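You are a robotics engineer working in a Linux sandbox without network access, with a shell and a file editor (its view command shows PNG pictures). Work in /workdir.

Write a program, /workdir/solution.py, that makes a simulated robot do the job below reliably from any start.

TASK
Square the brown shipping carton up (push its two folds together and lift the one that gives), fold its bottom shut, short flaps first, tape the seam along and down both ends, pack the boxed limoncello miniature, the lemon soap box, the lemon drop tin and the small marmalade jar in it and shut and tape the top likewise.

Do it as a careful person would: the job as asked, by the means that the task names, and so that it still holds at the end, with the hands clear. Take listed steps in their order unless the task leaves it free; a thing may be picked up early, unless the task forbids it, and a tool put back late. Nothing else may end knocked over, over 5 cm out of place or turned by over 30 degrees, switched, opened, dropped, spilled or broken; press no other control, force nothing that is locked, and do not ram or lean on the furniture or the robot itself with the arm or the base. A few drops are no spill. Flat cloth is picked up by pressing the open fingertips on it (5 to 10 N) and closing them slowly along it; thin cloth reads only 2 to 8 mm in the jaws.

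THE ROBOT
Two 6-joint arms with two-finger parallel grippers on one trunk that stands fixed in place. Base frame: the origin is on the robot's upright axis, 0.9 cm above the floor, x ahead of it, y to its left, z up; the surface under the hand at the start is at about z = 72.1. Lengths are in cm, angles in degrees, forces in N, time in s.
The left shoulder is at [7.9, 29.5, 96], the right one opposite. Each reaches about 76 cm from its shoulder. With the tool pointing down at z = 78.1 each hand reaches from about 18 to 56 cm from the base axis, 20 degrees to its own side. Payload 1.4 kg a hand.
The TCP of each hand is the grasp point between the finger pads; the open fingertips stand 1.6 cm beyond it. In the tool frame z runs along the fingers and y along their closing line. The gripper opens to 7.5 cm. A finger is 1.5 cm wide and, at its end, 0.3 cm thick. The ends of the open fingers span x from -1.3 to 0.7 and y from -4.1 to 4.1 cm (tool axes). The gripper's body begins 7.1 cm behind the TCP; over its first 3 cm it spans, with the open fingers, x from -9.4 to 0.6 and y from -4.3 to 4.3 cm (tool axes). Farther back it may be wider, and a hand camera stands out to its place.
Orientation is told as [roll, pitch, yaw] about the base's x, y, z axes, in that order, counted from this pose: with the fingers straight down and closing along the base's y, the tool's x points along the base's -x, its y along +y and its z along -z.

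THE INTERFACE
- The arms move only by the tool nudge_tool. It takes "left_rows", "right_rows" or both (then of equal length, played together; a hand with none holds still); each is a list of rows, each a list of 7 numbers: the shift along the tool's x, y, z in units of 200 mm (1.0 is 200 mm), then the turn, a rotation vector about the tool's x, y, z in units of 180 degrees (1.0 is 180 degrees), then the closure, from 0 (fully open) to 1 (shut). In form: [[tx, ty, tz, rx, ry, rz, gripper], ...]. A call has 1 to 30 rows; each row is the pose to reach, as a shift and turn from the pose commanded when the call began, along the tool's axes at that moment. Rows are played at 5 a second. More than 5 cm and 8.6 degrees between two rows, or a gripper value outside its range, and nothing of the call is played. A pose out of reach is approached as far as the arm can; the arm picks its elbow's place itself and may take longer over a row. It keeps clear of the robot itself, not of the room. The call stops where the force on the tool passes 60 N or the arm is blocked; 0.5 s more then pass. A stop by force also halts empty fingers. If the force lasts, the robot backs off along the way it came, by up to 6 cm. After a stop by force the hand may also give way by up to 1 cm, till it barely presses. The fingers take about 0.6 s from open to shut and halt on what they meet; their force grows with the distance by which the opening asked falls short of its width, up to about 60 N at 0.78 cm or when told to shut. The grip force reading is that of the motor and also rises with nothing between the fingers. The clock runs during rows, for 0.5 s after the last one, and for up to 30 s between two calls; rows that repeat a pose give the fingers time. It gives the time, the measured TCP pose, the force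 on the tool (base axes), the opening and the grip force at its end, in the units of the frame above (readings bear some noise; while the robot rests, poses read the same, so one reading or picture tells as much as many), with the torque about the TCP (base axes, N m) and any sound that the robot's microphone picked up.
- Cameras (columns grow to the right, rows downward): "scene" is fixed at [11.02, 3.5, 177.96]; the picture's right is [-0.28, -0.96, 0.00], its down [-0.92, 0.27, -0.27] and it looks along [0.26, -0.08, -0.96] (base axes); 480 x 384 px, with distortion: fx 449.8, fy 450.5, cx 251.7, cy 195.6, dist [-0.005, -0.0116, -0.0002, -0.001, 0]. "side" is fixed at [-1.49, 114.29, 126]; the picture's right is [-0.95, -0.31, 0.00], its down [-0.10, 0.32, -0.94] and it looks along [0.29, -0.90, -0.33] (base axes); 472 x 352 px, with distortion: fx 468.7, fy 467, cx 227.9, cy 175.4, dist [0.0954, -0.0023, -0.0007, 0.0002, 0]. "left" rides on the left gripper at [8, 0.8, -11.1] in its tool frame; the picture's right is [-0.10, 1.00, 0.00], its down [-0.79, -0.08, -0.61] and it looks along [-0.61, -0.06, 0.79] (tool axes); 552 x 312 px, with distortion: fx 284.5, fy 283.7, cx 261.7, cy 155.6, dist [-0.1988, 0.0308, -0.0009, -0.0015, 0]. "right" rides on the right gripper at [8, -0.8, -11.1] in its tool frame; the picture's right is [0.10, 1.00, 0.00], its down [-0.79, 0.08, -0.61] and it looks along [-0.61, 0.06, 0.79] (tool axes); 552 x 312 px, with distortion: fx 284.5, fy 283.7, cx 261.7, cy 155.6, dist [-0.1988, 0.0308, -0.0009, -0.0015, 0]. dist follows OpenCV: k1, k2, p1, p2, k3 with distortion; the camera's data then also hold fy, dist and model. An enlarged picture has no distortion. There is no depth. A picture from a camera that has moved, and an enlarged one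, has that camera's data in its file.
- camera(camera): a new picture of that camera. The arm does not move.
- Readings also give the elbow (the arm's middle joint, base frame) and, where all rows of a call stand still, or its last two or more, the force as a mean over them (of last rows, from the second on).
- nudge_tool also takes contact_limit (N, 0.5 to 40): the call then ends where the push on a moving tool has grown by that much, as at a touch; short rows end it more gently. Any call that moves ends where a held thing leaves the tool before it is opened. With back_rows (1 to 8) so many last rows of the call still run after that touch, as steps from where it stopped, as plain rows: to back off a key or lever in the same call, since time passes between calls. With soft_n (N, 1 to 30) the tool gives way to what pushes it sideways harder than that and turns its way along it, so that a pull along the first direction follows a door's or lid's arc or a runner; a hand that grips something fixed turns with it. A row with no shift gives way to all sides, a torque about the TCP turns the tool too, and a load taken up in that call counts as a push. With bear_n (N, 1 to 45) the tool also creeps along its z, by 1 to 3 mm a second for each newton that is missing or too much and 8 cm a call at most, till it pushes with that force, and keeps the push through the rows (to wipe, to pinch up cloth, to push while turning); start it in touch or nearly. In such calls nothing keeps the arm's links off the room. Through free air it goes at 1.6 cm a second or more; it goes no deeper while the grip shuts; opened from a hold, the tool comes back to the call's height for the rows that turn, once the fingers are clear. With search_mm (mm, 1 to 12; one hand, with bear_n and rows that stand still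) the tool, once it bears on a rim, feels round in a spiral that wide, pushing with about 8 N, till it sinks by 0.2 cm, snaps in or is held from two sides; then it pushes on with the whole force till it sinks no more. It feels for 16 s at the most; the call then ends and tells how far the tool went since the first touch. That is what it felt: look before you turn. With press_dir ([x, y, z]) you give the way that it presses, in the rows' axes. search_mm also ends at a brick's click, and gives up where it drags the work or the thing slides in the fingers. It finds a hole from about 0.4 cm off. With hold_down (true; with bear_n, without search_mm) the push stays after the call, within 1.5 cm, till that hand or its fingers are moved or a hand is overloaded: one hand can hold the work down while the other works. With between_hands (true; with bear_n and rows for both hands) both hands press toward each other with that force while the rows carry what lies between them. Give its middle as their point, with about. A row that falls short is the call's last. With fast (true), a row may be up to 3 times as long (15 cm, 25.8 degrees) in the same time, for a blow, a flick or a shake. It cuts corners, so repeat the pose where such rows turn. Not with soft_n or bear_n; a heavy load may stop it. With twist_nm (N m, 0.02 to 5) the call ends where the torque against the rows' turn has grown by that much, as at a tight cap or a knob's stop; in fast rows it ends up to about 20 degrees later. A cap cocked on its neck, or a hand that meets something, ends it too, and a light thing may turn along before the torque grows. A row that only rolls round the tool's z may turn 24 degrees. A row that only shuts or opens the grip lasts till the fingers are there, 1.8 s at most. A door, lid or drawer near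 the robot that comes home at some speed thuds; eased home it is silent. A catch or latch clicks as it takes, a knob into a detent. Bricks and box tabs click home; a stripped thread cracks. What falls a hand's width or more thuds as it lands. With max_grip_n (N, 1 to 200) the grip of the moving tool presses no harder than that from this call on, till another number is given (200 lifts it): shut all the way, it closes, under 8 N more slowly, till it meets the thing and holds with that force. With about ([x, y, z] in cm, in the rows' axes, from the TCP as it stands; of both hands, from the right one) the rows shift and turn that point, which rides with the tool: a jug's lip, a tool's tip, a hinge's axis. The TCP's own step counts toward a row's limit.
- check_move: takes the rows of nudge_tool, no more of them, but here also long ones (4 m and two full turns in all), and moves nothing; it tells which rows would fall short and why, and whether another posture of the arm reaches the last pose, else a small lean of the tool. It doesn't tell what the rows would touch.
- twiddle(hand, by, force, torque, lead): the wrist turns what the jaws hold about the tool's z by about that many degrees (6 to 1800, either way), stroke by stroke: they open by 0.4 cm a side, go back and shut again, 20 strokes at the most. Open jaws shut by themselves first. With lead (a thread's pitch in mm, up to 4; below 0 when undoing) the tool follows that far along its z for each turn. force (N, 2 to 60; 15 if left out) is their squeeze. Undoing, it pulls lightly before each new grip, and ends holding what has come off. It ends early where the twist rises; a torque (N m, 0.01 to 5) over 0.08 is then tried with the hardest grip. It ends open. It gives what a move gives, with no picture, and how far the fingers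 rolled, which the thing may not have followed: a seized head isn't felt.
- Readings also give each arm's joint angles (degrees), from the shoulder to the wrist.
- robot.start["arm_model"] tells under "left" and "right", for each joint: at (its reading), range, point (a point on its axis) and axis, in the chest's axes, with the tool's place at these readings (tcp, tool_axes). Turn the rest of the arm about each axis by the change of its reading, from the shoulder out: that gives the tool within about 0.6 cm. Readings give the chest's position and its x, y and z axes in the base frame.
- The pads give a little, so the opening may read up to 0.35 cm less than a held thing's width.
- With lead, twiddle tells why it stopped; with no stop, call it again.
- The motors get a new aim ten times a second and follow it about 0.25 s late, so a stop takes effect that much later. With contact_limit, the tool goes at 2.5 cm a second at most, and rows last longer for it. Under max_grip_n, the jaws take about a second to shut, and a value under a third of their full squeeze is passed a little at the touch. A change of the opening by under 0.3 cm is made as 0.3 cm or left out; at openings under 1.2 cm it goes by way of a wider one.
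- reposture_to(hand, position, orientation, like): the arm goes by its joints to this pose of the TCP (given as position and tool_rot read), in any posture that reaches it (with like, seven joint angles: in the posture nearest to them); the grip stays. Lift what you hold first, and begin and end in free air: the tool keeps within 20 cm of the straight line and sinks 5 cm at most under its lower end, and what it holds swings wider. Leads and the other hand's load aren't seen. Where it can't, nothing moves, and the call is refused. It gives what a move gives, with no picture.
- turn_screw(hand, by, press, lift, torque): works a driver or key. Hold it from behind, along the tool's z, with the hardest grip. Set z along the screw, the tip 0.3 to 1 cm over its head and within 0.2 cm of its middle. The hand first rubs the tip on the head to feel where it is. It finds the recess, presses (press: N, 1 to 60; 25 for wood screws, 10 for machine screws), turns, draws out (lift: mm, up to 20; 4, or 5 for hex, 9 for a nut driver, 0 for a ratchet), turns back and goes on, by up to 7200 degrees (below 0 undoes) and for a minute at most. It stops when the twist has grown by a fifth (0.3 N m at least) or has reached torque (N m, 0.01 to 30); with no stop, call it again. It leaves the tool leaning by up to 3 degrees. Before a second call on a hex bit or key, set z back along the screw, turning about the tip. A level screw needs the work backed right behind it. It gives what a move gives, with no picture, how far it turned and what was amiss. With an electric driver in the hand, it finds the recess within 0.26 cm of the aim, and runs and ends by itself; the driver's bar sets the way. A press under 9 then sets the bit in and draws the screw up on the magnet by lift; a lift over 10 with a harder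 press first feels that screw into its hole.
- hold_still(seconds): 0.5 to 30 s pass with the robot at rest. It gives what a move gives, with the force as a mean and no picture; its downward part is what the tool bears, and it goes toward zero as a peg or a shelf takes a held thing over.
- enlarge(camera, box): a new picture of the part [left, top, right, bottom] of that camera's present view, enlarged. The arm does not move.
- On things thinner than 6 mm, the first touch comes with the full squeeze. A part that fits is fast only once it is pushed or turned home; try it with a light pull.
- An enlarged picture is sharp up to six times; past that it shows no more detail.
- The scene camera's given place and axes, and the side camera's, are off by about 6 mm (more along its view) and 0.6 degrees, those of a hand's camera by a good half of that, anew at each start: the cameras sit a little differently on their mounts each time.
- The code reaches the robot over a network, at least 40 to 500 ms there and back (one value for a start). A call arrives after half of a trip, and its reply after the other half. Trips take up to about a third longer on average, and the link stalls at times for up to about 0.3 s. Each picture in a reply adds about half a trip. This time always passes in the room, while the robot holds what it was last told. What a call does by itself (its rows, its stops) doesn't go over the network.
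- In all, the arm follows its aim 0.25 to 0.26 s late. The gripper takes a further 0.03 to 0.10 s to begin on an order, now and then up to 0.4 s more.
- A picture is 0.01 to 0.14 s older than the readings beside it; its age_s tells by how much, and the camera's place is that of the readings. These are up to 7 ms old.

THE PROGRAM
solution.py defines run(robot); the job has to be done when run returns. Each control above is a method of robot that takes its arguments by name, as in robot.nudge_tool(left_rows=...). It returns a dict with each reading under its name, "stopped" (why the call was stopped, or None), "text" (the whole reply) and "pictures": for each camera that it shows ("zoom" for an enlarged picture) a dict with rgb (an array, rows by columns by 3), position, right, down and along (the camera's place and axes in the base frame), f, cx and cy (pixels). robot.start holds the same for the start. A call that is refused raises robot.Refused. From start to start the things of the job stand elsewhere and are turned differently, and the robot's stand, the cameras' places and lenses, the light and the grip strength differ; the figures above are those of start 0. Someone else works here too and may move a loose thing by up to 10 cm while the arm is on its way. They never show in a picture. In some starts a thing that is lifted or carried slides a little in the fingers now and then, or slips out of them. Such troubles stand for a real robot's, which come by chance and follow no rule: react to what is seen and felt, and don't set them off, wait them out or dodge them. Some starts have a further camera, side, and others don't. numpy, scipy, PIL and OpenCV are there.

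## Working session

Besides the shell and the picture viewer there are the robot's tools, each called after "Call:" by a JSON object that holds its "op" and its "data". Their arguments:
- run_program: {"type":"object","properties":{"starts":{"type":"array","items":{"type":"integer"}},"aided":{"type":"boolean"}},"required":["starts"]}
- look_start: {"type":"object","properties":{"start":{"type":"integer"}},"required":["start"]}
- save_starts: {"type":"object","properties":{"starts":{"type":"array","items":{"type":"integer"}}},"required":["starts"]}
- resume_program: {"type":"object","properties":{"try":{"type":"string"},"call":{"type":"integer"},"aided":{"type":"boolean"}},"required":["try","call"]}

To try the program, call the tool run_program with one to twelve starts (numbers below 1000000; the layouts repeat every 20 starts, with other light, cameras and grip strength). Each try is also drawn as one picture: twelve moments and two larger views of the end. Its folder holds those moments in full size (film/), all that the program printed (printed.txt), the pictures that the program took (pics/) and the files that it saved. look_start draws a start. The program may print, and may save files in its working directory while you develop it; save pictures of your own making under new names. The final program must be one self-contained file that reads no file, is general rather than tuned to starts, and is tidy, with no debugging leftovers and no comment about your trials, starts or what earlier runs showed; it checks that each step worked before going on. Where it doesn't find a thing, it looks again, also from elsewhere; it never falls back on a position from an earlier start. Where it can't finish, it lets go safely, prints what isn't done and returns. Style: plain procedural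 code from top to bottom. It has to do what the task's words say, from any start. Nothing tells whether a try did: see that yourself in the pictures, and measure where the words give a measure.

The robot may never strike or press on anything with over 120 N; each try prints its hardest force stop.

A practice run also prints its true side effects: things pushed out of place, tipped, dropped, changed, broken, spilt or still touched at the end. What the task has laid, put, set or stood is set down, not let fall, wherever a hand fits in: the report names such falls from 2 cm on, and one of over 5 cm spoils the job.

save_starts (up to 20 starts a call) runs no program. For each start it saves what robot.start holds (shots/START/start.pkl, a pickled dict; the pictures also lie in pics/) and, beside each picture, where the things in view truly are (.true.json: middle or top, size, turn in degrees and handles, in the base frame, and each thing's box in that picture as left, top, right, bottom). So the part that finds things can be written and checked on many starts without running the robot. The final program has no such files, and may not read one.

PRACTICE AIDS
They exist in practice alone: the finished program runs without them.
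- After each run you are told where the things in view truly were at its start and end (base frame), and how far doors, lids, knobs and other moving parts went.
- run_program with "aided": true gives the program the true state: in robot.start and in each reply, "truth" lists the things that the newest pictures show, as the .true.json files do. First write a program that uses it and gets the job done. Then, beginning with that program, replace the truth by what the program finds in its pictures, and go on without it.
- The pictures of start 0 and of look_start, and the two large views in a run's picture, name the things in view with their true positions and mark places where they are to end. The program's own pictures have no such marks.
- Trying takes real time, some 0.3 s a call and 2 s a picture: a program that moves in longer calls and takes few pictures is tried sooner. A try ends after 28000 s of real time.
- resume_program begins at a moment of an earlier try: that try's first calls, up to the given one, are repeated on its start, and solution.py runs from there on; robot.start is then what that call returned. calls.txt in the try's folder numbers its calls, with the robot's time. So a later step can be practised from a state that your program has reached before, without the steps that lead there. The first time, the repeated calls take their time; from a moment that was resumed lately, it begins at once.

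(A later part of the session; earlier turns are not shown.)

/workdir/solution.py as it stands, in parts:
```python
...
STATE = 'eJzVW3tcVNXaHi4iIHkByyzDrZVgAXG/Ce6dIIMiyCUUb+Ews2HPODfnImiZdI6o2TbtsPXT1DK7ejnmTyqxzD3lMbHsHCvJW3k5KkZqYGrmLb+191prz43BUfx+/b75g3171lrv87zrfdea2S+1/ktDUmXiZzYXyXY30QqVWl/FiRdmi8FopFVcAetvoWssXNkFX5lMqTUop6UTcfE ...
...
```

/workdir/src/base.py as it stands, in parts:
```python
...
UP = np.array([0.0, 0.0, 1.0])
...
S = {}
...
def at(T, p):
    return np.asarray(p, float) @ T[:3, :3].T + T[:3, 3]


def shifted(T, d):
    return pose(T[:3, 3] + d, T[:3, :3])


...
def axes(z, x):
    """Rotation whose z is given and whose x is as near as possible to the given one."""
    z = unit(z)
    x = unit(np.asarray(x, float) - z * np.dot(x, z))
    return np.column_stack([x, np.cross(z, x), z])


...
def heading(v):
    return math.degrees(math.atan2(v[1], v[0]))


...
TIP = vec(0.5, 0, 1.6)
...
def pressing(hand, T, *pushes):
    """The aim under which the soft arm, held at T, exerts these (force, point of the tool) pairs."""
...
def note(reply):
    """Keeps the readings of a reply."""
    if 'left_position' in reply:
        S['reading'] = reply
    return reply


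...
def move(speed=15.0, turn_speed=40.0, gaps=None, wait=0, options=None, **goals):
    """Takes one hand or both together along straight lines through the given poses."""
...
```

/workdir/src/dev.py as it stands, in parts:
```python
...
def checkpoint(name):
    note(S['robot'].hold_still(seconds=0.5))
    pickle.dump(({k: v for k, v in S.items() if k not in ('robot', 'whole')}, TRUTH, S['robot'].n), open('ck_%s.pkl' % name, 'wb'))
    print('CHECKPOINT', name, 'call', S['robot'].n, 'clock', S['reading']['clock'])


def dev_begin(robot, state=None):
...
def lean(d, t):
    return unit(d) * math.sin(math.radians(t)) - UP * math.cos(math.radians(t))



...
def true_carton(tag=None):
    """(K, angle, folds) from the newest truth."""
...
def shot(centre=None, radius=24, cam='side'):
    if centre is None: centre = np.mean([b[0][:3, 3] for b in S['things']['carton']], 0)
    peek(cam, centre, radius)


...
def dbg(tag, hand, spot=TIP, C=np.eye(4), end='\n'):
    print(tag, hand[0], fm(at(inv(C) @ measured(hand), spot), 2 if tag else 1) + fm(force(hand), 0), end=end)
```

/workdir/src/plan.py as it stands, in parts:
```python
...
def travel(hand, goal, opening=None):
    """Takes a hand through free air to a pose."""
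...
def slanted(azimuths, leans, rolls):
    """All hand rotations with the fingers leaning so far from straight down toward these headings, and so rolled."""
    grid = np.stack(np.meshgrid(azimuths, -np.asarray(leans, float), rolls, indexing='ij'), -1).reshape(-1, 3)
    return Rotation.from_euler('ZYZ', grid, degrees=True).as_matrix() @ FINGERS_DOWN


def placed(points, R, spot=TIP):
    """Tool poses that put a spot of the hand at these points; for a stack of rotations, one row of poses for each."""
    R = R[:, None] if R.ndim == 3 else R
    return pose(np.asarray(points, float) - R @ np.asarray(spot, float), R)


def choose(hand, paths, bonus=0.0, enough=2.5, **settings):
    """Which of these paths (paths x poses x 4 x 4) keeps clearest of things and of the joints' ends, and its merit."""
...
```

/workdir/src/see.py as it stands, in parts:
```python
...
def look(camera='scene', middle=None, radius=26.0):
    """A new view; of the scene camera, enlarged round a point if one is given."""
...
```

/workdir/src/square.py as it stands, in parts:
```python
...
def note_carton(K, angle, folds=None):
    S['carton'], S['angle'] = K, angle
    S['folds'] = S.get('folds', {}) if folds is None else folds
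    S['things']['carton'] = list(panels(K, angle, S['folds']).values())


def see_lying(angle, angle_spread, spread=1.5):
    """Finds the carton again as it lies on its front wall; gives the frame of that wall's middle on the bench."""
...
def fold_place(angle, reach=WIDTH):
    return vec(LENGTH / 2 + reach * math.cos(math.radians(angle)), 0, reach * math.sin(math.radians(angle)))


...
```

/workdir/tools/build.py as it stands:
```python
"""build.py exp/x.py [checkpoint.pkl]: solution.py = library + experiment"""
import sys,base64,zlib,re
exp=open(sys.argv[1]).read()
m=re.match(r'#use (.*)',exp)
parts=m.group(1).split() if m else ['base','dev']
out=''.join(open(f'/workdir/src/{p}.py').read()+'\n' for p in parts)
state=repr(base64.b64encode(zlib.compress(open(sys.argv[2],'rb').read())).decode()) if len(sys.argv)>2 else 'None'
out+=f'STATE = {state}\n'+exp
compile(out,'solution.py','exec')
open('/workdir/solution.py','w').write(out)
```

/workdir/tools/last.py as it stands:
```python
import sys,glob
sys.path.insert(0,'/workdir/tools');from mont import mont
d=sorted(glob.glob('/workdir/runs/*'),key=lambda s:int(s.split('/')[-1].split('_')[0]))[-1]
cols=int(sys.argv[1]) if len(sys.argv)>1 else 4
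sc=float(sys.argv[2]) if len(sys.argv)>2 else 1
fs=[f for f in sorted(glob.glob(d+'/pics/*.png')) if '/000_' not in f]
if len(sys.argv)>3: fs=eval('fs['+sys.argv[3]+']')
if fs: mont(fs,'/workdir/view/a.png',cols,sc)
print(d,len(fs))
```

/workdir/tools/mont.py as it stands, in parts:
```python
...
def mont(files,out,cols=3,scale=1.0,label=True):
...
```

View /workdir/view/a.png

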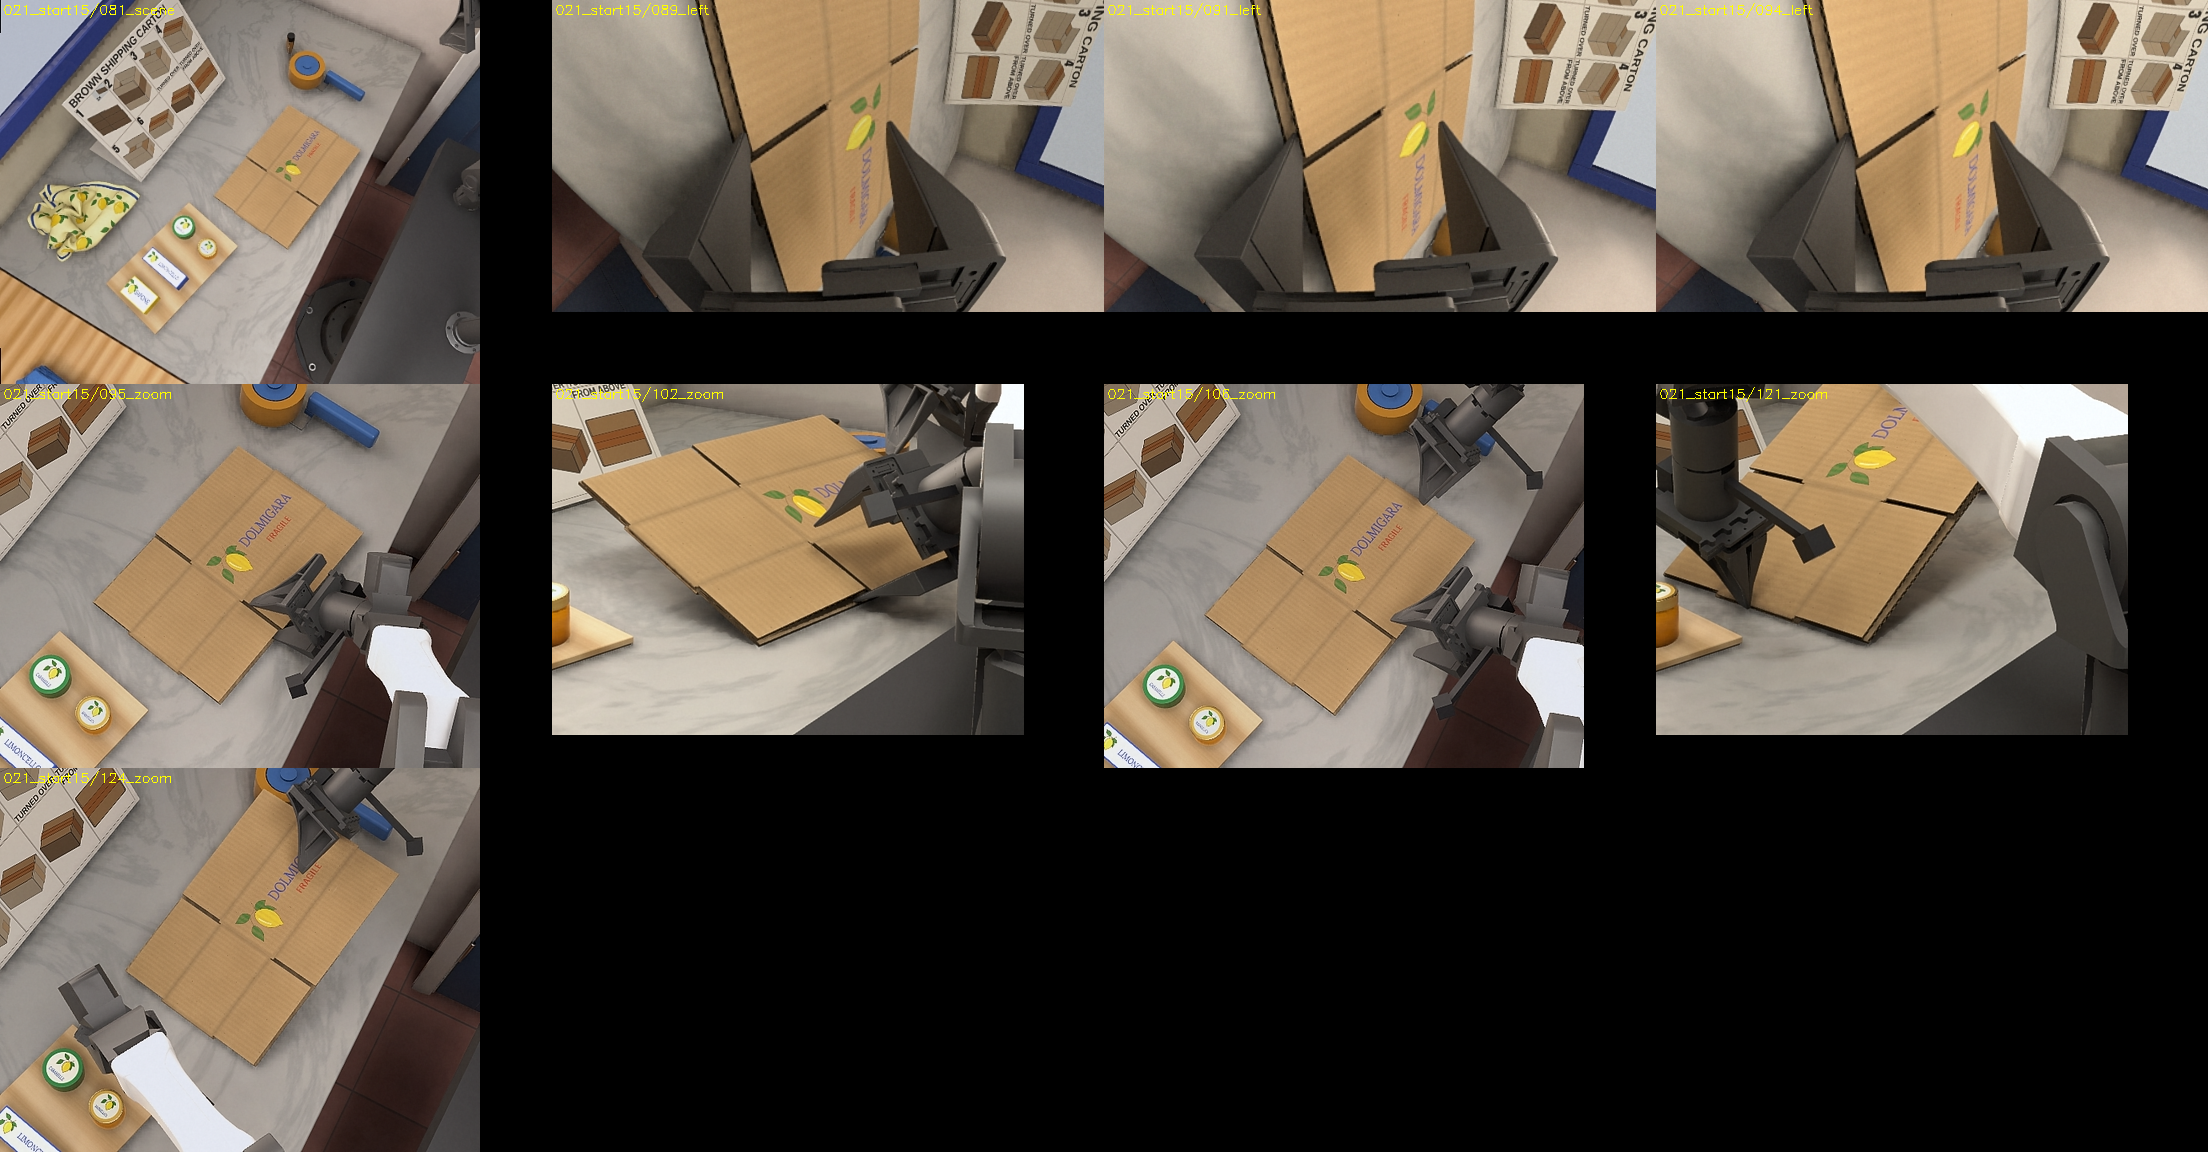

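```bash
cd /workdir && ls runs; for d in runs/00[2-9]* runs/01[0-2]*; do echo == $d; head -c 1800 $d/printed.txt; done | cut -c1-170 | head -150
```

```text
002_start5
003_start1
004_start2
005_start3
006_start19
007_start5
008_start2
009_start3
010_start3
011_start4
012_start15
013_start15
014_start15
015_start15
016_start15
017_start15
018_start15
019_start11
019_start15
019_start5
020_start15
021_start15
== runs/002_start5
2.21 times; it has an f, cx and cy of its own (384, 480, 3) {'position': array([ 24.18,   5.42, 181.25]), 'right': array([-0.1531, -0.9882,  0.    ]), 'down': array([-0.9
clock: 2.7
left_position: [27.95, 43.89, 95.88]
left_tool_rot: [0.3, 0.2, 0.0]
left_force: [0.0, -0.3, -0.5]
left_torque: [-0.02, 0.0, 0.0]
left_finger_gap: 7.5
left_finger_force: 0.0
left_joint angles: [-27.6, 5.8, 0.0, 103.3, 70.9, 90.4, -27.6]
left_elbow: [10.2, 32.2, 122.3]
right_position: [35.61, -3.01, 93.73]
right_tool_rot: [0.5, 0.1, 0.1]
right_force: [-3.9, -3.1, -2.0]
right_torque: [0.04, -0.02, 0.08]
right_finger_gap: 7.5
right_finger_force: 0.0
right_joint angles: [38.3, 37.6, 0.0, 64.2, 77.9, 89.6, 38.2]
right_elbow: [20.21, -18.79, 116.9]
right joints allow a turn about the tool's z of: [80.0, -160.0]
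chest position: [-0.01, -0.01, 96.01]
chest axes: [[1.0, 0.0, 0.0], [0.0, 1.0, 0.0], [0.0, 0.0, 1.0]]
dict_keys(['stopped', 'text', 'clock', 'left_position', 'left_tool_rot', 'left_force', 'left_torque', 'left_finger_gap', 'left_finger_force', 'left_joint angles', 'left_e
[{'name': 'brown shipping carton', 'centre': [37.1, -18.7, 72.6], 'size': [22.0, 10.1, 0.4], 'yaw': -70.0, 'tilt': 0, 'foot_top_z': [72.4, 72.7]}, {'name': 'boxed limonce
[1] a r pos [ 40.11 -48.24  92.19] err [ 0.11 -0.24  0.19] rot [-0.3 -0.6  0.6] F [-3.6  1.8 -1.2] T [-0.02, -0.02, 0.06] gap 7.51 0.1
0.9938464164733887
None
Traceback (most recent call last):
  File "solution.py", line 290, in run
    g=np.array(TRUTH['blue tape gun']['centre'])
               ~~~~~^^^^^^^^^^^^^^^^^
KeyError: 'blue tape gun'
== runs/004_start2
[1] b r pos [ 29.96 -19.91  99.94] err [-0.04  0.09 -0.06] rot [ 0.5 -0.2  0. ] F [-3.5 -1.4 -3.1] T [0.06, -0.03, 0.01] gap 7.49 0.0
{'name': 'blue tape gun', 'centre': [34.9, -72.0, 75.3], 'size': [30.7, 12.5, 5.8], 'yaw': -5.0, 'tilt': 0, 'foot_top_z': [72.4, 78.2], 'handles': [[25.5, -73.0, 75.3]], 
(array([-46.94,  77.99,  13.76,  63.25,  90.09,  -1.96]), -5.763110643580845)
   [6] right hand out of reach, approached as far as the arm can: row 18 (row 18: the arm can't take that pose from this posture; short by 2.4 cm and 2.0 degrees)
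[6] c r pos [ 45.04 -68.48  92.37] err [-1.53  5.19  9.07] rot [0.7 2.2 4.3] F [-2.4  1.9 -0.4] T [-0.02, -0.02, 0.03] gap 7.49 0.1
(array([-51.65,  67.64,  35.75,  51.68,  88.1 ,  48.77]), 5.680581469626489)
   [8] right hand out of reach, approached as far as the arm can: row 1 (row 1: the arm can't take that pose from this posture; short by 0.8 cm and 5.0 degrees)
[8] c r pos [ 44.9  -68.51  92.57] err [-0.78  5.43  9.27] rot [-14.3  17.5  52.5] F [-0.5  1.5  0.2] T [-0.05, -0.02, -0.01] gap 7.49 0.1
(array([-41.83,  62.91,  45.9 ,  46.29,  92.24, -62.33]), 12.095943647086443)
[10] c r pos [ 44.53 -66.83  92.25] err [-2.27  5.79  8.95] rot [-14.3  17.5  52. ] F [-0.4 -1.1  1.3] T [0.01, 0.05, -0.05] gap 7.49 0.1
(array([-55.89,  73.32,  13.76,  92.92,  90.  , -10.89]), -31.605306258641818)
   [12] right hand out of reach, approached as far as the arm can: row 5 (row 5: the arm can't take that pose from this posture; short by 1.3 cm and 5.0 degrees)
[12] c r pos [ 42.39 -69.39 100.3 ] err [ 7.82  4.28 12.  ] rot [-21.2  12.9  87.3] F [-2.1  1.6 -0.2] T [0.0, -0.01, 0.02] gap 7.49 0.0
(array([-46.27,  41.08, 100.82,  -6.89,  90.62,  13.48]), np.float64(74.18371456948971))
[14] c r pos [ 37.54 -64.16  89.07] err [-5.82  3.66== runs/005_start3
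[2] c l pos [32.74 25.1  98.03] err [0.14 0.1  0.03] rot [ 0.1 -0.2  0. ] F [-1.5  1.7 -0.3] T [-0.01, -0.03, -0.03] gap 7.5 0.1
[5] c l pos [37.02 29.29 97.94] err [ 0.02 -0.11 -0.06] rot [0.1 0.4 0.3] F [0.  0.1 0.2] T [0.02, 0.02, 0.0] gap 7.5 0.0
[8] c l pos [36.97 29.32 98.  ] err [-0.03 -0.08  0.  ] rot [ 0.1  0.1 -0.2] F [-0.3 -0.4 -0.7] T [0.02, -0.04, -0.01] gap 0.0 39.7
[11] c l pos [32.63 24.95 97.96] err [ 0.03 -0.05 -0.04] rot [ 0.   0.2 -0.5] F [ 0.6 -0.3 -0.7] T [0.0, 0.01, 0.0] gap 0.0 40.0
[14] c l pos [37.13 20.73 97.93] err [ 0.13  0.13 -0.07] rot [ 0.   0.3 -0.2] F [1.2 0.6 0.9] T [0.02, -0.01, -0.01] gap 0.0 41.0
[17] c l pos [37.11 20.7  97.93] err [ 0.11  0.1  -0.07] rot [0.1 0.4 0.1] F [-0.3  0.6  1.2] T [-0.03, 0.03, 0.01] gap 7.47 0.1
== runs/006_start19
!! reach right 0 [  -9.05   75.24   13.76  110.59   66.81 -132.11] -22.6
   [1] right hand out of reach, approached as far as the arm can: row 15 (row 15: joint 4 at its end (1 is at the shoulder); short by 2.2 cm and 8.0 degrees)
!! reach right 0 [  -9.05   79.42   28.63   91.54   66.81 -132.11] -14.1
[2] above l pos [34.68  3.07 79.27] err [ 2.12 -1.24  4.04] rot [-3.8 -4.   3.7] F [-0.6 -0.1  9.9] T [0.15, -0.16, 0.09] gap 6.0 0.0
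[2] above r pos [ 50.59 -31.52  76.98] err [-3.21  2.51  1.59] rot [ -3.8   1.6 -14.7] F [ 0.  -0.5  0.8] T [-0.01, 0.05, -0.03] gap 6.0 0.0
!! reach right 0 [  -9.05   80.07   29.37   90.15   66.81 -132.11] -14.1
[3] z 0.6 l pos [35.38  2.44 79.21] err [ 2.82 -1.87  4.88] rot [-5.5 -6.   3.4] F [-2.1  0.  11.4] T [0.18, -0.2, 0.12] gap 6.0 0.0
[3] z 0.6 r pos [ 50.62 -31.61  76.1 ] err [-3.18  2.42  1.61] rot [ -3.8   1.6 -14.7] F [ 0.8  0.5 -0.9] T [-0.01, -0.02, -0.04] gap 6.0 0.1
!! reach right 0 [  -9.05   80.31   29.55   89.72   66.81 -132.11] -14.1
[4] z 0.3 l pos [35.58  2.27 79.15] err [ 3.02 -2.04  5.12] rot [-5.9 -6.7  3.3] F [-3.3  0.5 12.9] T [0.26, -0.21, 0.11] gap 6.0 0.1
[4] z 0.3 r pos [ 50.52 -31.6   75.75] err [-3.28  2.43  1.56] rot [ -3.9   1.7 -14.7] F [ 0.5 -0.1  0.2] T [0.0, 0.01, -0.02] gap 6.0 0.3
!! reach right 0 [  -9.05   80.58   29.7    89.31   66.81 -132.11] -14.1
[5] z 0 l pos [35.79  2.11 79.14] err [ 3.23 -2.2   5.41] rot [-6.4 -7.3  3.1] F [-1.8  1.3 12.1] T [0.29, -0.25, 0.14] gap 6.0 0.0
[5] z 0 r pos [ 50.5  -31.61  75.45] err [-3.3   2.42  1.56] rot [ -3.8   1.8 -14.7] F [-1.2  0.1  0.9] T [0.02, 0.02, -0.02] gap 6.0 0.0
!! reach right 0 [  -9.05   80.85   29.83   88.91   66.81 -132.11] -14.1
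[6] z -0.3 l pos [36.03  1.86 79.1 ] err [ 3.47 -2.45  5.67] rot [-7.  -8.   3.1] F [-1.4  0.  12.1] T [0.16, -== runs/007_start5
[2] above l (32.6 -5.6 74.5) err (0.2 0.1 0.6) rot (-0 -0 0) F (-1 1 6) gap 5.98
[2] above r (46.5 -45.9 74.3) err (0.0 -0.2 0.3) rot (-0 -0 0) F (-0 0 -0) gap 0.0
[3] in l (32.6 -5.8 74.5) err (-0.1 0.9 0.7) rot (1 1 0) F (-2 5 7) gap 6.01
[3] in r (46.2 -44.9 74.0) err (0.2 -0.5 -0.0) rot (-1 -1 -0) F (3 -2 0) gap 0.0
[5] push 25.5 l (32.6 -5.8 74.5) err (-0.1 0.9 0.7) rot (1 1 0) F (-2 4 5) gap 5.98
[5] push 25.5 r (45.8 -44.0 74.0) err (0.1 -0.6 -0.0) rot (-1 -0 -0) F (2 -2 2) gap 0.0
[5]  truth: carton [37.1, -18.7, 72.6] yaw -70.0 tilt 0; lew=2; blue tape gun [34.4, -53.4, 75.3] yaw 1.0 tilt 0
[6] push 24.5 l (32.6 -5.8 74.5) err (-0.1 0.9 0.7) rot (1 1 0) F (-1 5 7) gap 5.98
[6] push 24.5 r (45.6 -43.3 74.0) err (0.3 -0.9 -0.0) rot (-1 -1 -0) F (3 -2 2) gap 0.0
[6]  truth: carton [37.0, -18.5, 72.6] yaw -70.0 tilt 0; lew=2; blue tape gun [34.4, -53.4, 75.3] yaw 1.0 tilt 0
[7] push 23.5 l (32.6 -5.8 74.5) err (-0.1 0.9 0.7) rot (1 1 0) F (-1 5 6) gap 5.98
[7] push 23.5 r (45.3 -42.5 74.0) err (0.3 -0.9 -0.0) rot (-1 -1 -0) F (2 -3 1) gap 0.0
[7]  truth: carton [36.8, -17.6, 72.6] yaw -70.0 tilt 0; lew=2; blue tape gun [34.4, -53.4, 75.3] yaw 1.0 tilt 0
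[9] arc 15 r (45.3 -42.0 76.1) err (0.5 -1.0 -0.4) rot (-2 -1 -0) F (3 -2 -1) gap 0.0
[9]  truth: carton [36.7, -17.2, 73.2] yaw -70.0 tilt 3; lew=2; blue tape gun [34.4, -53.4, 75.3] yaw 1.0 tilt 0
[10] arc 30 r (45.6 -41.4 79.8) err (1.3 -1.7 -0.3) rot (-3 -4 -0) F (3 -5 -0) gap 0.0
[10]  truth: carton [36.9, -17.0, 74.3] yaw -69.0 tilt 9; lew=2; blue tape gun [34.4, -53.4, 75.3] yaw 1.0 tilt 0
[12] arc 45 r (45.8 -40.3 83.0) err (2.2 -2.8 -0.1) rot (-5 -6 -0) F (4 -6 1) gap 0.0
[12]  truth: carton [36.9, -16.7, 75.2] yaw -68.0 tilt 14; lew=2; blue tape gun [34.4, -53.4, 75.3] yaw 1.0 tilt 0
[13] arc 60 r (45.9 -3== runs/008_start2
== runs/009_start3
[3] down l (33.6 -4.3 74.4) err (1.0 -0.7 2.4) rot (-3 -1 -0) F (-3 7 11) gap 0.0
[3] down r (45.2 -46.0 74.3) err (0.2 0.4 2.0) rot (2 -0 -1) F (1 -0 5) gap 0.0
0.19673916518989598 0.1577457696221809
h 0.7 F 10 (-8.8 1.0 2.1) (20.1 -0.9 2.9) (-0.4 0.8 0.5)
[6]  truth: carton (37.3 -17.5 73.1) yaw -74 tilt 0; lew=2
h 0.7 F 20 (-3.7 1.7 7.6) (15.8 -1.3 4.8) (0.4 -0.9 -0.5)
[7]  truth: carton (37.3 -17.5 73.1) yaw -74 tilt 0; lew=2
h 0.7 F 30 (0.1 1.8 14.1) (13.0 -0.1 5.3) (0.8 -0.5 0.1)
[8]  truth: carton (37.3 -17.5 73.1) yaw -74 tilt 0; lew=2
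h 0.5 F 10 (-8.6 1.1 2.5) (20.0 -1.2 2.7) (-2.9 0.9 0.4)
[13]  truth: carton (38.2 -18.0 73.1) yaw -77 tilt 0; lew=2
h 0.5 F 20 (-3.5 1.8 7.8) (15.8 -1.3 4.6) (0.0 -0.7 0.1)
[14]  truth: carton (38.2 -18.0 73.1) yaw -77 tilt 0; lew=2
h 0.5 F 30 (0.1 1.7 14.0) (13.0 -0.2 5.1) (-1.0 -0.2 0.3)
[15]  truth: carton (38.2 -18.0 73.1) yaw -77 tilt 0; lew=2
h 0.3 F 10 (-8.7 1.0 2.3) (20.1 -1.1 2.4) (-2.2 1.0 0.1)
[20]  truth: carton (38.5 -17.7 73.1) yaw -79 tilt 0; lew=2
h 0.3 F 20 (-3.8 1.9 7.5) (15.7 -1.5 4.5) (-1.8 -0.1 0.2)
[21]  truth: carton (38.5 -17.7 73.1) yaw -79 tilt 0; lew=2
h 0.3 F 30 (0.1 1.9 14.0) (12.7 -0.2 4.9) (-4.8 3.4 1.5)
[22]  truth: carton (38.5 -17.7 73.1) yaw -79 tilt 0; lew=2
CHECKPOINT sq call 25 clock 64.3
== runs/010_start3
   [1] left hand out of reach, approached as far as the arm can: row 19 (row 19: the arm would meet the robot's body; short by 2.3 cm and 3.0 degrees)
   [2] left hand out of reach, approached as far as the arm can: row 3 (row 3: the arm would meet the robot's body; short by 1.6 cm and 0.0 degrees)
   [3] left hand out of reach, approached as far as the arm can: row 1 (row 1: the arm would meet the robot's body; short by 0.4 cm and 0.0 degrees)
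(-12.2 -10.9 9.1)(0 1 1) (23.7 -2.7 7.1)(-4 3 0)
(-13.3 -6.7 18.7)(-0 -2 0)
[5]  truth: carton (37.4 -17.9 73.1) yaw -74 tilt 0; lew=2
(-13.1 -6.7 17.0)(0 -1 0)
[7]  truth: carton (37.4 -17.9 73.1) yaw -74 tilt 0; lew=2
(-13.1 -6.7 17.0)(-1 0 0) (20.0 -2.6 14.3)(2 -2 -0)
[9]  truth: carton (37.4 -17.9 73.1) yaw -74 tilt 0; lew=2
10 (-13.1 -6.7 17.0)(0 -1 1) (20.1 -2.6 9.8)(-0 1 1)
[10]  truth: carton (37.4 -17.9 73.1) yaw -74 tilt 0; lew=2
20 (-13.1 -6.7 17.0)(-1 0 0) (19.2 -2.6 11.4)(-1 -1 -1)
[11]  truth: carton (37.4 -17.9 73.1) yaw -74 tilt 0; lew=2
30 (-13.1 -6.7 17.0)(-1 0 0) (18.0 -2.6 13.7)(-0 -1 -1)
[12]  truth: carton (37.4 -17.9 73.1) yaw -74 tilt 0; lew=2
45 (-13.1 -6.7 17.0)(0 -1 1) (15.7 -2.2 16.8)(2 -1 -0)
[14]  truth: carton (37.4 -17.9 73.1) yaw -74 tilt 0; lew=2
60 (-13.1 -6.7 17.0)(-0 -1 1) (12.6 -1.9 18.9)(2 -1 1)
[15]  truth: carton (37.4 -17.9 73.1) yaw -74 tilt 0; lew=2
75 (-13.1 -6.7 17.0)(0 0 0) (8.9 -1.9 20.2)(1 -2 1)
[17]  truth: carton (37.4 -17.9 73.1) yaw -74 tilt 0; lew=2
90 (-13.1 -6.7 17.0)(-0 -0 0) (5.2 -1.8 20.4)(2 -0 -0)
[18]  truth: carton (37.4 -17.9 73.1) yaw -74 tilt 0; lew=2
CHECKPOINT sq call 20 clock 33.7
[22]  truth: carton (37.4 -17.9 73.1) yaw -74 tilt 0; lew=2
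== runs/011_start4
Traceback (most recent call last):
```

```bash
cd /workdir && cut -c1-150 runs/012_start15/printed.txt; ls runs/012_start15/pics; python3 -c "
import sys,glob; sys.path.insert(0,'tools'); from mont import mont
mont([f for f in sorted(glob.glob('runs/012_start15/pics/*.png')) if '/000_' not in f],'view/a.png',3,1)"
```

```text
(-2.0 -14.4 1.7)(-10 9 18) (28.2 -1.8 -0.0)(-2 1 4)
(-2.1 -11.6 2.4)(-1 3 1)
[5]  truth: carton (50.8 -12.2 72.2) yaw -100 tilt 0; lew=2
(-0.9 -10.3 2.2)(-1 2 6)
[7]  truth: carton (52.1 -13.6 72.2) yaw -101 tilt 0; lew=2
(-1.1 -10.2 2.2)(-2 2 4) (26.7 -1.5 0.0)(1 -5 1)
[9]  truth: carton (52.3 -13.2 72.2) yaw -100 tilt 0; lew=2
10 (-1.4 -10.1 2.2)(-2 2 5) (26.1 -1.1 1.5)(0 -4 -1)
[10]  truth: carton (52.6 -12.7 72.2) yaw -100 tilt 0; lew=7.6
20 (-1.5 -10.0 2.2)(-2 2 6) (25.6 -1.0 4.0)(1 -4 -2)
[11]  truth: carton (52.7 -12.5 73.0) yaw -99 tilt 4; lew=14.3
30 (-1.5 -10.0 2.2)(-2 2 5) (24.8 -0.9 6.4)(2 -5 -2)
[12]  truth: carton (52.7 -12.4 73.0) yaw -99 tilt 4; lew=24
45 (-1.5 -10.0 2.2)(-2 3 5) (22.3 -0.7 9.6)(1 -3 -0)
[14]  truth: carton (52.8 -12.3 72.3) yaw -99 tilt 2; frb=1.8; lew=41.5
60 (-1.6 -10.0 2.2)(-3 3 6) (19.0 -0.6 12.3)(2 -4 1)
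[15]  truth: carton (52.8 -12.2 72.4) yaw -98 tilt 2; frb=2; lew=57.9
75 (-1.6 -10.0 2.2)(-0 1 5) (14.7 -1.0 13.4)(2 -3 -0)
[17]  truth: carton (52.9 -12.1 72.4) yaw -98 tilt 2; frb=2.3; lew=75.1; riw=75.1
90 (-1.6 -10.0 2.2)(-1 2 5) (10.8 -1.5 13.8)(1 -2 -0)
[18]  truth: carton (52.9 -12.1 72.4) yaw -98 tilt 2; frb=2.4; lew=91.6; riw=91.6
CHECKPOINT sq call 20 clock 40.3
[22]  truth: carton (52.9 -12.1 72.2) yaw -98 tilt 0; lew=38.6; riw=38.6
000_left.json
000_left.png
000_right.json
000_right.png
000_scene.json
000_scene.png
000_side.json
000_side.png
008_zoom.json
008_zoom.png
010_zoom.json
010_zoom.png
017_zoom.json
017_zoom.png
021_zoom.json
021_zoom.png
025_zoom.json
025_zoom.png
029_zoom.json
029_zoom.png
```

View /workdir/view/a.png

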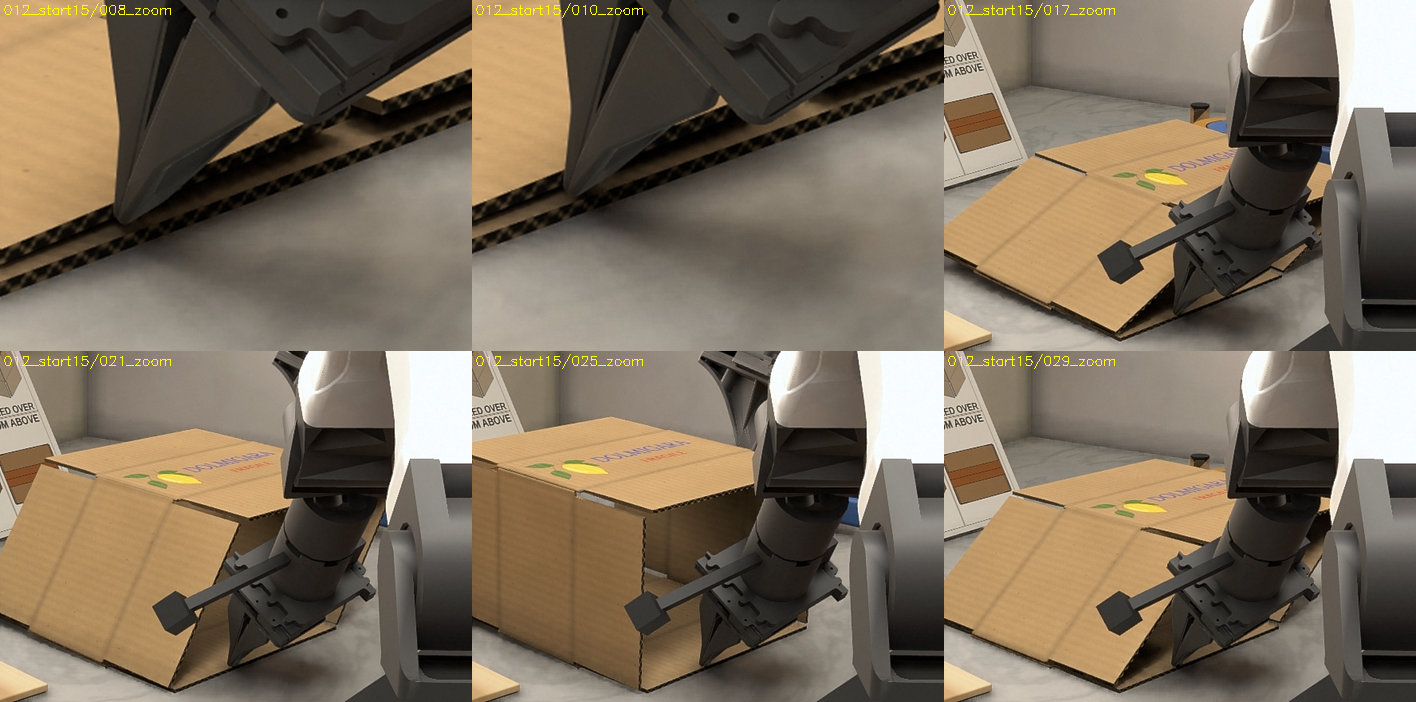

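```bash
cd /workdir && python3 -c "
from PIL import Image
d='runs/021_start15/pics/'
ims=[Image.open(d+f).crop(b).resize((480,400),Image.BICUBIC) for f,b in (('089_left.png',(150,100,246,180)),('091_left.png',(150,100,246,180)),('094_left.png',(150,100,246,180)),('102_zoom.png',(260,160,380,260)))]
o=Image.new('RGB',(1920,400))
for i,m in enumerate(ims): o.paste(m,(480*i,0))
o.save('view/a.png')"
```

```text
(no output)
```

View /workdir/view/a.png

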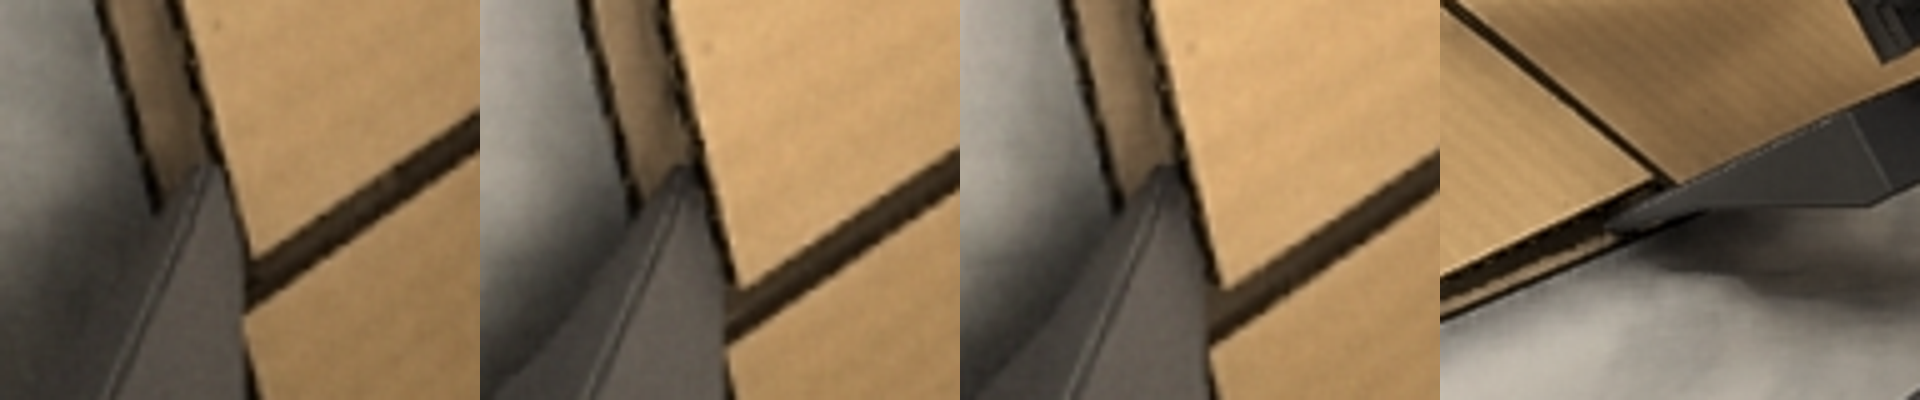

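```bash
cd /workdir && cat > exp/e9.py <<'E'
#use base plan see find square dev
def run(robot):
    robot=dev_begin(robot,STATE); S['whole']=look(); note_carton(S['carton'],2); C=see_lying(2,0.1)
    e=C[:3,0]
    turns = slanted(heading(C[:3, 0]) + np.arange(0, 31, 10), (35, 40,45,50), range(-30, 31, 15))
    face = turns[:, :, 1] @ C[:3, :3]
    P = placed(at(C, [(-12.0, 0, 5), (-12.0, 0, 0)]), turns)
    stop = P[choose('left', P, enough=1, opening=6, touching=True, bonus=-10 * np.abs(face[:, 2]) - 5 * np.abs(face[:, 0]))[0]]
    travel('left', stop[0], 6)
    move(left=[stop[1], pressing('left', stop[1], (-5 * UP, TIP))], speed=5)
    turns = slanted(heading(-C[:3, 0]) + np.arange(-30, 1, 10), (35, 40,45,50), range(-30, 31, 15))
    face = turns[:, :, 1] @ C[:3, :3]
    P = placed(at(C, [(27.5, 0, 5), (27.5, 0, 0)]), turns)
    R = turns[choose('right', P, enough=1, opening=6, touching=True, bonus=-10 * np.abs(face[:, 2]) - 5 * np.abs(face[:, 0]))[0]]
    travel('right',placed(at(C,(27.5,0,3)),R),6)
    move(right=[placed(at(C,p),R) for p in ((27.5,0,0.2),(24,0,0.2))],speed=3)
    for F in (8,14,20,24,28,32,36):
        for z in (0.3,2.5):
            move(left=pressing('left',stop[1],(-0.4*F*UP+0.8*F*e,TIP)),right=pressing('right',placed(at(C,(24.5,0,z)),R),(-F*e,TIP)),speed=4,wait=2)
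            dbg('', 'left', TIP, C, end=' '); dbg('', 'right', TIP, C, end=' '); a=true_carton(str(F))[1]
        if F in (14,28) or a>10: shot()
        if a>10: break
E
python3 tools/build.py exp/e9.py runs/021_start15/ck_crack.pkl
```

```text
(no output)
```

Call:
{"op": "resume_program", "data": {"try": "021_start15", "call": 83, "aided": true}}

```text
start 15: the program ran to its end; ended at 200 s after 14 calls; force stops 0; side effects: order carton right is still touched; order carton back is still touched; order carton left is still touched; picture: runs/022_start15/film.png
truly, at the start (base frame, cm): brown shipping carton middle [49.6, -11.7, 72.2], turned -96.0 degrees; boxed limoncello miniature middle [62.2, 21.3, 74.7], turned 172.0 degrees; brown shipping carton inside top [45.1, -11.2, 79.9], turned -96.0 degrees; lemon soap box middle [63.9, 29.9, 74.3], turned 172.0 degrees; lemon drop tin middle [64.5, 9.8, 74.2], turned 169.0 degrees; small marmalade jar middle [55.7, 11.5, 74.8], turned 169.0 degrees; brown shipping carton front bottom flap middle [40.7, -10.8, 72.2], turned to 0.0 degrees (shut 90.0, open 0.0); brown shipping carton back bottom flap middle [39.2, -25.7, 73.1], turned to 0.0 degrees (shut 90.0, open 0.0); brown shipping carton left bottom flap middle [41.5, -7.3, 72.8], turned to 0.0 degrees (shut 90.0, open 0.0); brown shipping carton back wall middle [48.0, -26.6, 73.1], turned to 178.0 degrees (shut 90.0, open 0.0); brown shipping carton left wall middle [49.9, -8.2, 72.8], turned to 2.0 degrees (shut 90.0, open 0.0); terracotta tile middle [45.8, 64.3, 72.5], turned -88.0 degrees; brown shipping carton front top flap middle [58.4, -12.6, 72.2], turned to 0.0 degrees (shut 90.0, open 0.0); brown shipping carton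 left top flap middle [58.4, -9.1, 72.8], turned to 0.0 degrees (shut 90.0, open 0.0); brown shipping carton back top flap middle [56.9, -27.5, 73.1], turned to 0.0 degrees (shut 90.0, open 0.0); folded blue t-shirt middle [65.2, 64.1, 77.2], turned -87.0 degrees
truly, at the end (base frame, cm): brown shipping carton middle [52.7, -10.6, 72.2], turned -99.0 degrees; boxed limoncello miniature middle [62.2, 21.3, 74.7], turned 172.0 degrees; brown shipping carton inside top [48.3, -10.0, 79.9], turned -99.0 degrees; lemon soap box middle [63.9, 29.9, 74.3], turned 172.0 degrees; lemon drop tin middle [64.5, 9.8, 74.2], turned 169.0 degrees; small marmalade jar middle [55.7, 11.4, 74.9], turned 169.0 degrees; brown shipping carton left wall middle [53.3, -7.0, 74.0], turned to 10.7 degrees (shut 90.0, open 0.0); brown shipping carton right wall middle [49.9, -28.9, 73.6], turned to 10.7 degrees (shut 90.0, open 0.0); brown shipping carton left bottom flap middle [44.9, -5.7, 73.9], turned to 0.1 degrees (shut 90.0, open 0.0); brown shipping carton left top flap middle [61.7, -8.3, 74.0], turned to 0.0 degrees (shut 90.0, open 0.0); brown shipping carton right top flap middle [58.3, -30.1, 73.6], turned to -0.0 degrees (shut 90.0, open 0.0); brown shipping carton back wall middle [50.5, -25.2, 75.4], turned to 169.3 degrees (shut 90.0, open 0.0); brown shipping carton right bottom flap middle [41.5, -27.5, 73.6], turned to -0.1 degrees (shut 90.0, open 0.0); brown shipping carton front bottom flap middle [44.0, -9.3, 72.2], turned to 0.0 degrees (shut 90.0, open 0.0); brown shipping carton front top flap middle [61.5, -12.0, 72.2], turned to 0.1 degrees (shut 90.0, open 0.0); brown shipping carton back top flap middle [59.3, -26.6, 75.4], turned to 0.0 degrees (shut 90.0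, open 0.0)
truly, parts that move: brown shipping carton front bottom flap turns from 90 (shut) to 0 (open) degrees: 0 at the start, 0 to 0.1 on the way, 0 at the end; brown shipping carton back bottom flap turns from 90 (shut) to 0 (open) degrees: 0 at the start, 0 to 1.3 on the way, 0.5 at the end; brown shipping carton left bottom flap turns from 90 (shut) to 0 (open) degrees: 0 at the start, 0 to 0.1 on the way, 0.1 at the end; brown shipping carton back wall turns from 90 (shut) to 0 (open) degrees: 178 at the start, 169.3 to 178 on the way, 169.3 at the end; brown shipping carton left wall turns from 90 (shut) to 0 (open) degrees: 2 at the start, 2 to 10.7 on the way, 10.7 at the end; brown shipping carton front top flap turns from 90 (shut) to 0 (open) degrees: 0 at the start, 0 to 0.1 on the way, 0.1 at the end; brown shipping carton left top flap turns from 90 (shut) to 0 (open) degrees: 0 at the start, 0 to 0 on the way, 0 at the end; brown shipping carton back top flap turns from 90 (shut) to 0 (open) degrees: 0 at the start, 0 to 0 on the way, 0 at the end
   lying [ 51.4 -19.   71.9] [-97.7   2. ] share 0.85
   choose left 74 free -0.2 room 8 z [-0.09 -0.64 -0.77] q [ 24.  76.  42.  48.  52. -69.]
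   choose right 63 free 4.5 room 12 z [ 0.08  0.57 -0.82] q [ -20.   58.   78.   52.   56. -105.]
 l (-12.4 0.0 0.2)(6 6 4)  r (25.6 0.2 0.2)(-2 -8 -0) [90] 8 carton (51.4 -18.4 72.7) e az -99 z 0.00 fz -0.00 nz 1.00 ang 2.0  
 l (-12.5 0.1 0.2)(5 6 5)  r (25.4 -0.0 1.8)(-1 -9 -1) [91] 8 carton (51.5 -18.4 73.5) e az -99 z 0.04 fz 0.00 nz 1.00 ang 2.0  
 l (-12.3 0.1 0.2)(4 11 7)  r (25.1 0.2 0.5)(-2 -14 0) [92] 14 carton (51.5 -18.3 72.8) e az -99 z 0.01 fz 0.00 nz 1.00 ang 2.0  
 l (-12.4 0.1 0.2)(6 11 7)  r (25.1 -0.3 2.0)(-1 -13 -1) [93] 14 carton (51.6 -18.2 73.5) e az -99 z 0.05 fz -0.00 nz 1.00 ang 2.1  
 l (-12.3 0.1 0.2)(1 18 9)  r (24.7 0.1 0.4)(-4 -19 1) [95] 20 carton (51.6 -18.1 72.7) e az -99 z -0.00 fz -0.00 nz 1.00 ang 2.6  
 l (-12.4 0.1 0.2)(0 18 10)  r (24.4 -0.2 2.4)(-3 -18 1) [96] 20 carton (51.6 -17.9 73.8) e az -99 z 0.00 fz 0.00 nz 1.00 ang 10.7
```

```bash
cd /workdir && python3 tools/last.py 4 1 '-2:'
```

```text
/workdir/runs/022_start15 2
```

View /workdir/view/a.png

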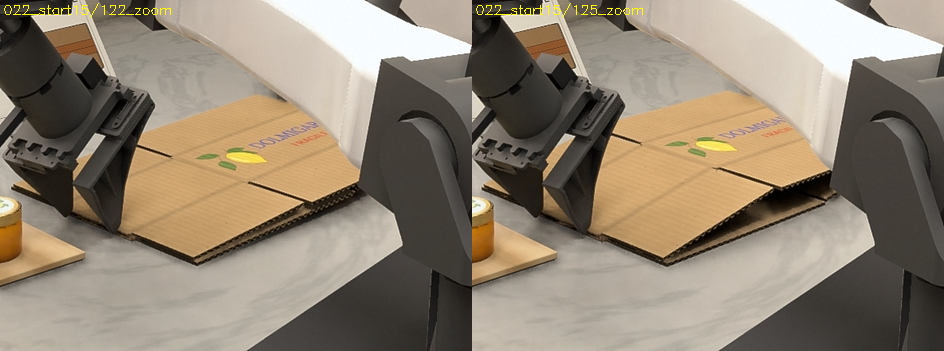

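```bash
cd /workdir && cat > exp/e10.py <<'E'
#use base plan see find square dev
def run(robot):
    robot=dev_begin(robot,STATE); S['whole']=look(); note_carton(S['carton'],2); C=see_lying(2,0.1)
    e=C[:3,0]
    turns = slanted(heading(C[:3, 0]) + np.arange(0, 31, 10), (30,35), range(-30, 31, 15))
    face = turns[:, :, 1] @ C[:3, :3]
    P = placed(at(C, [(-11.8, -1, 5), (-11.8, -1, 0)]), turns)
    stop = P[choose('left', P, enough=1, opening=6, touching=True, bonus=-10 * np.abs(face[:, 2]) - 5 * np.abs(face[:, 0]))[0]]
    travel('left', stop[0], 6)
    move(left=[stop[1], pressing('left', stop[1], (-5 * UP, TIP))], speed=5)
    turns = slanted(heading(-C[:3, 0]) + np.arange(-30, 1, 10), (35, 40,45,50,55,60), range(-30, 31, 15))
    face = turns[:, :, 1] @ C[:3, :3]
    P = placed(at(C, [(27.5, 0, 5), (27.5, 0, 0),fold_place(90)]), turns)
    R = turns[choose('right', P, enough=1, opening=6, touching=True, bonus=-10 * np.abs(face[:, 2]) - 5 * np.abs(face[:, 0])+turns[:,2,2])[0]]
    travel('right',placed(at(C,(27.5,-1,3)),R),6)
    move(right=[placed(at(C,p),R) for p in ((27.5,-1,0.1),(24,-1,0.1))],speed=3)
    for a,F in ((2,22),(8,22),(14,14),(22,8),(35,5),(50,4),(65,3)):
        move(left=pressing('left',stop[1],(-(3+0.3*F)*UP+0.8*F*e,TIP)),right=pressing('right',placed(at(C,fold_place(a)-(1,1,0.5)),R),(-F*e,TIP)),speed=4,wait=2)
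        dbg('', 'left', TIP, C, end=' '); dbg('', 'right', TIP, C, end=' '); true_carton(str(a))
    shot()
    move(right=[placed(at(C,p),R) for p in (fold_place(45,16),fold_place(20,17))],speed=6); true_carton('free')
    move(left=[stop[1],shifted(stop[0],-2*e+5*UP)])
    C=see_lying(15,8)
    RL=axes(lean(C[:3,1]+0.8*C[:3,0],40),-C[:3,0])
    travel('left',placed(at(C,(0,-14,3)),RL),0.1)
    move(left=[placed(at(C,p),RL) for p in ((0,-14,1.2),(0,-11.8,1.0))],speed=4)
    move(left=pressing('left',placed(at(C,(0,-11.8,0.3)),RL),(-12*UP,TIP)),speed=4)
    move(right=[placed(at(C,p),R) for p in ((28,-2,1),(24,-2,1))],speed=6); shot()
    def to(*angles,r=13):
        move(right=[placed(at(C,fold_place(a,r)-(0,2,0)),R) for a in angles],speed=8,wait=2)
    to(20,40,60,80,95); dbg('', 'right', TIP, C, end=' '); true_carton('95'); to(70,50,30); true_carton('free')
    to(50,70,95); note(robot.hold_still(seconds=20)); true_carton('95 held'); to(70,50,30); true_carton('free'); note(robot.hold_still(seconds=20)); true_carton('later')
    checkpoint('pinned'); to(50,70,95)
    for a in (120,140,150):
        to(*range(a-45,a+1,15)); dbg('', 'right', TIP, C, end=' '); true_carton(str(a)); shot(); to(*range(a-15,a-76,-15)); true_carton('free')
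    checkpoint('over')
E
python3 tools/build.py exp/e10.py runs/021_start15/ck_crack.pkl
```

```text
(no output)
```

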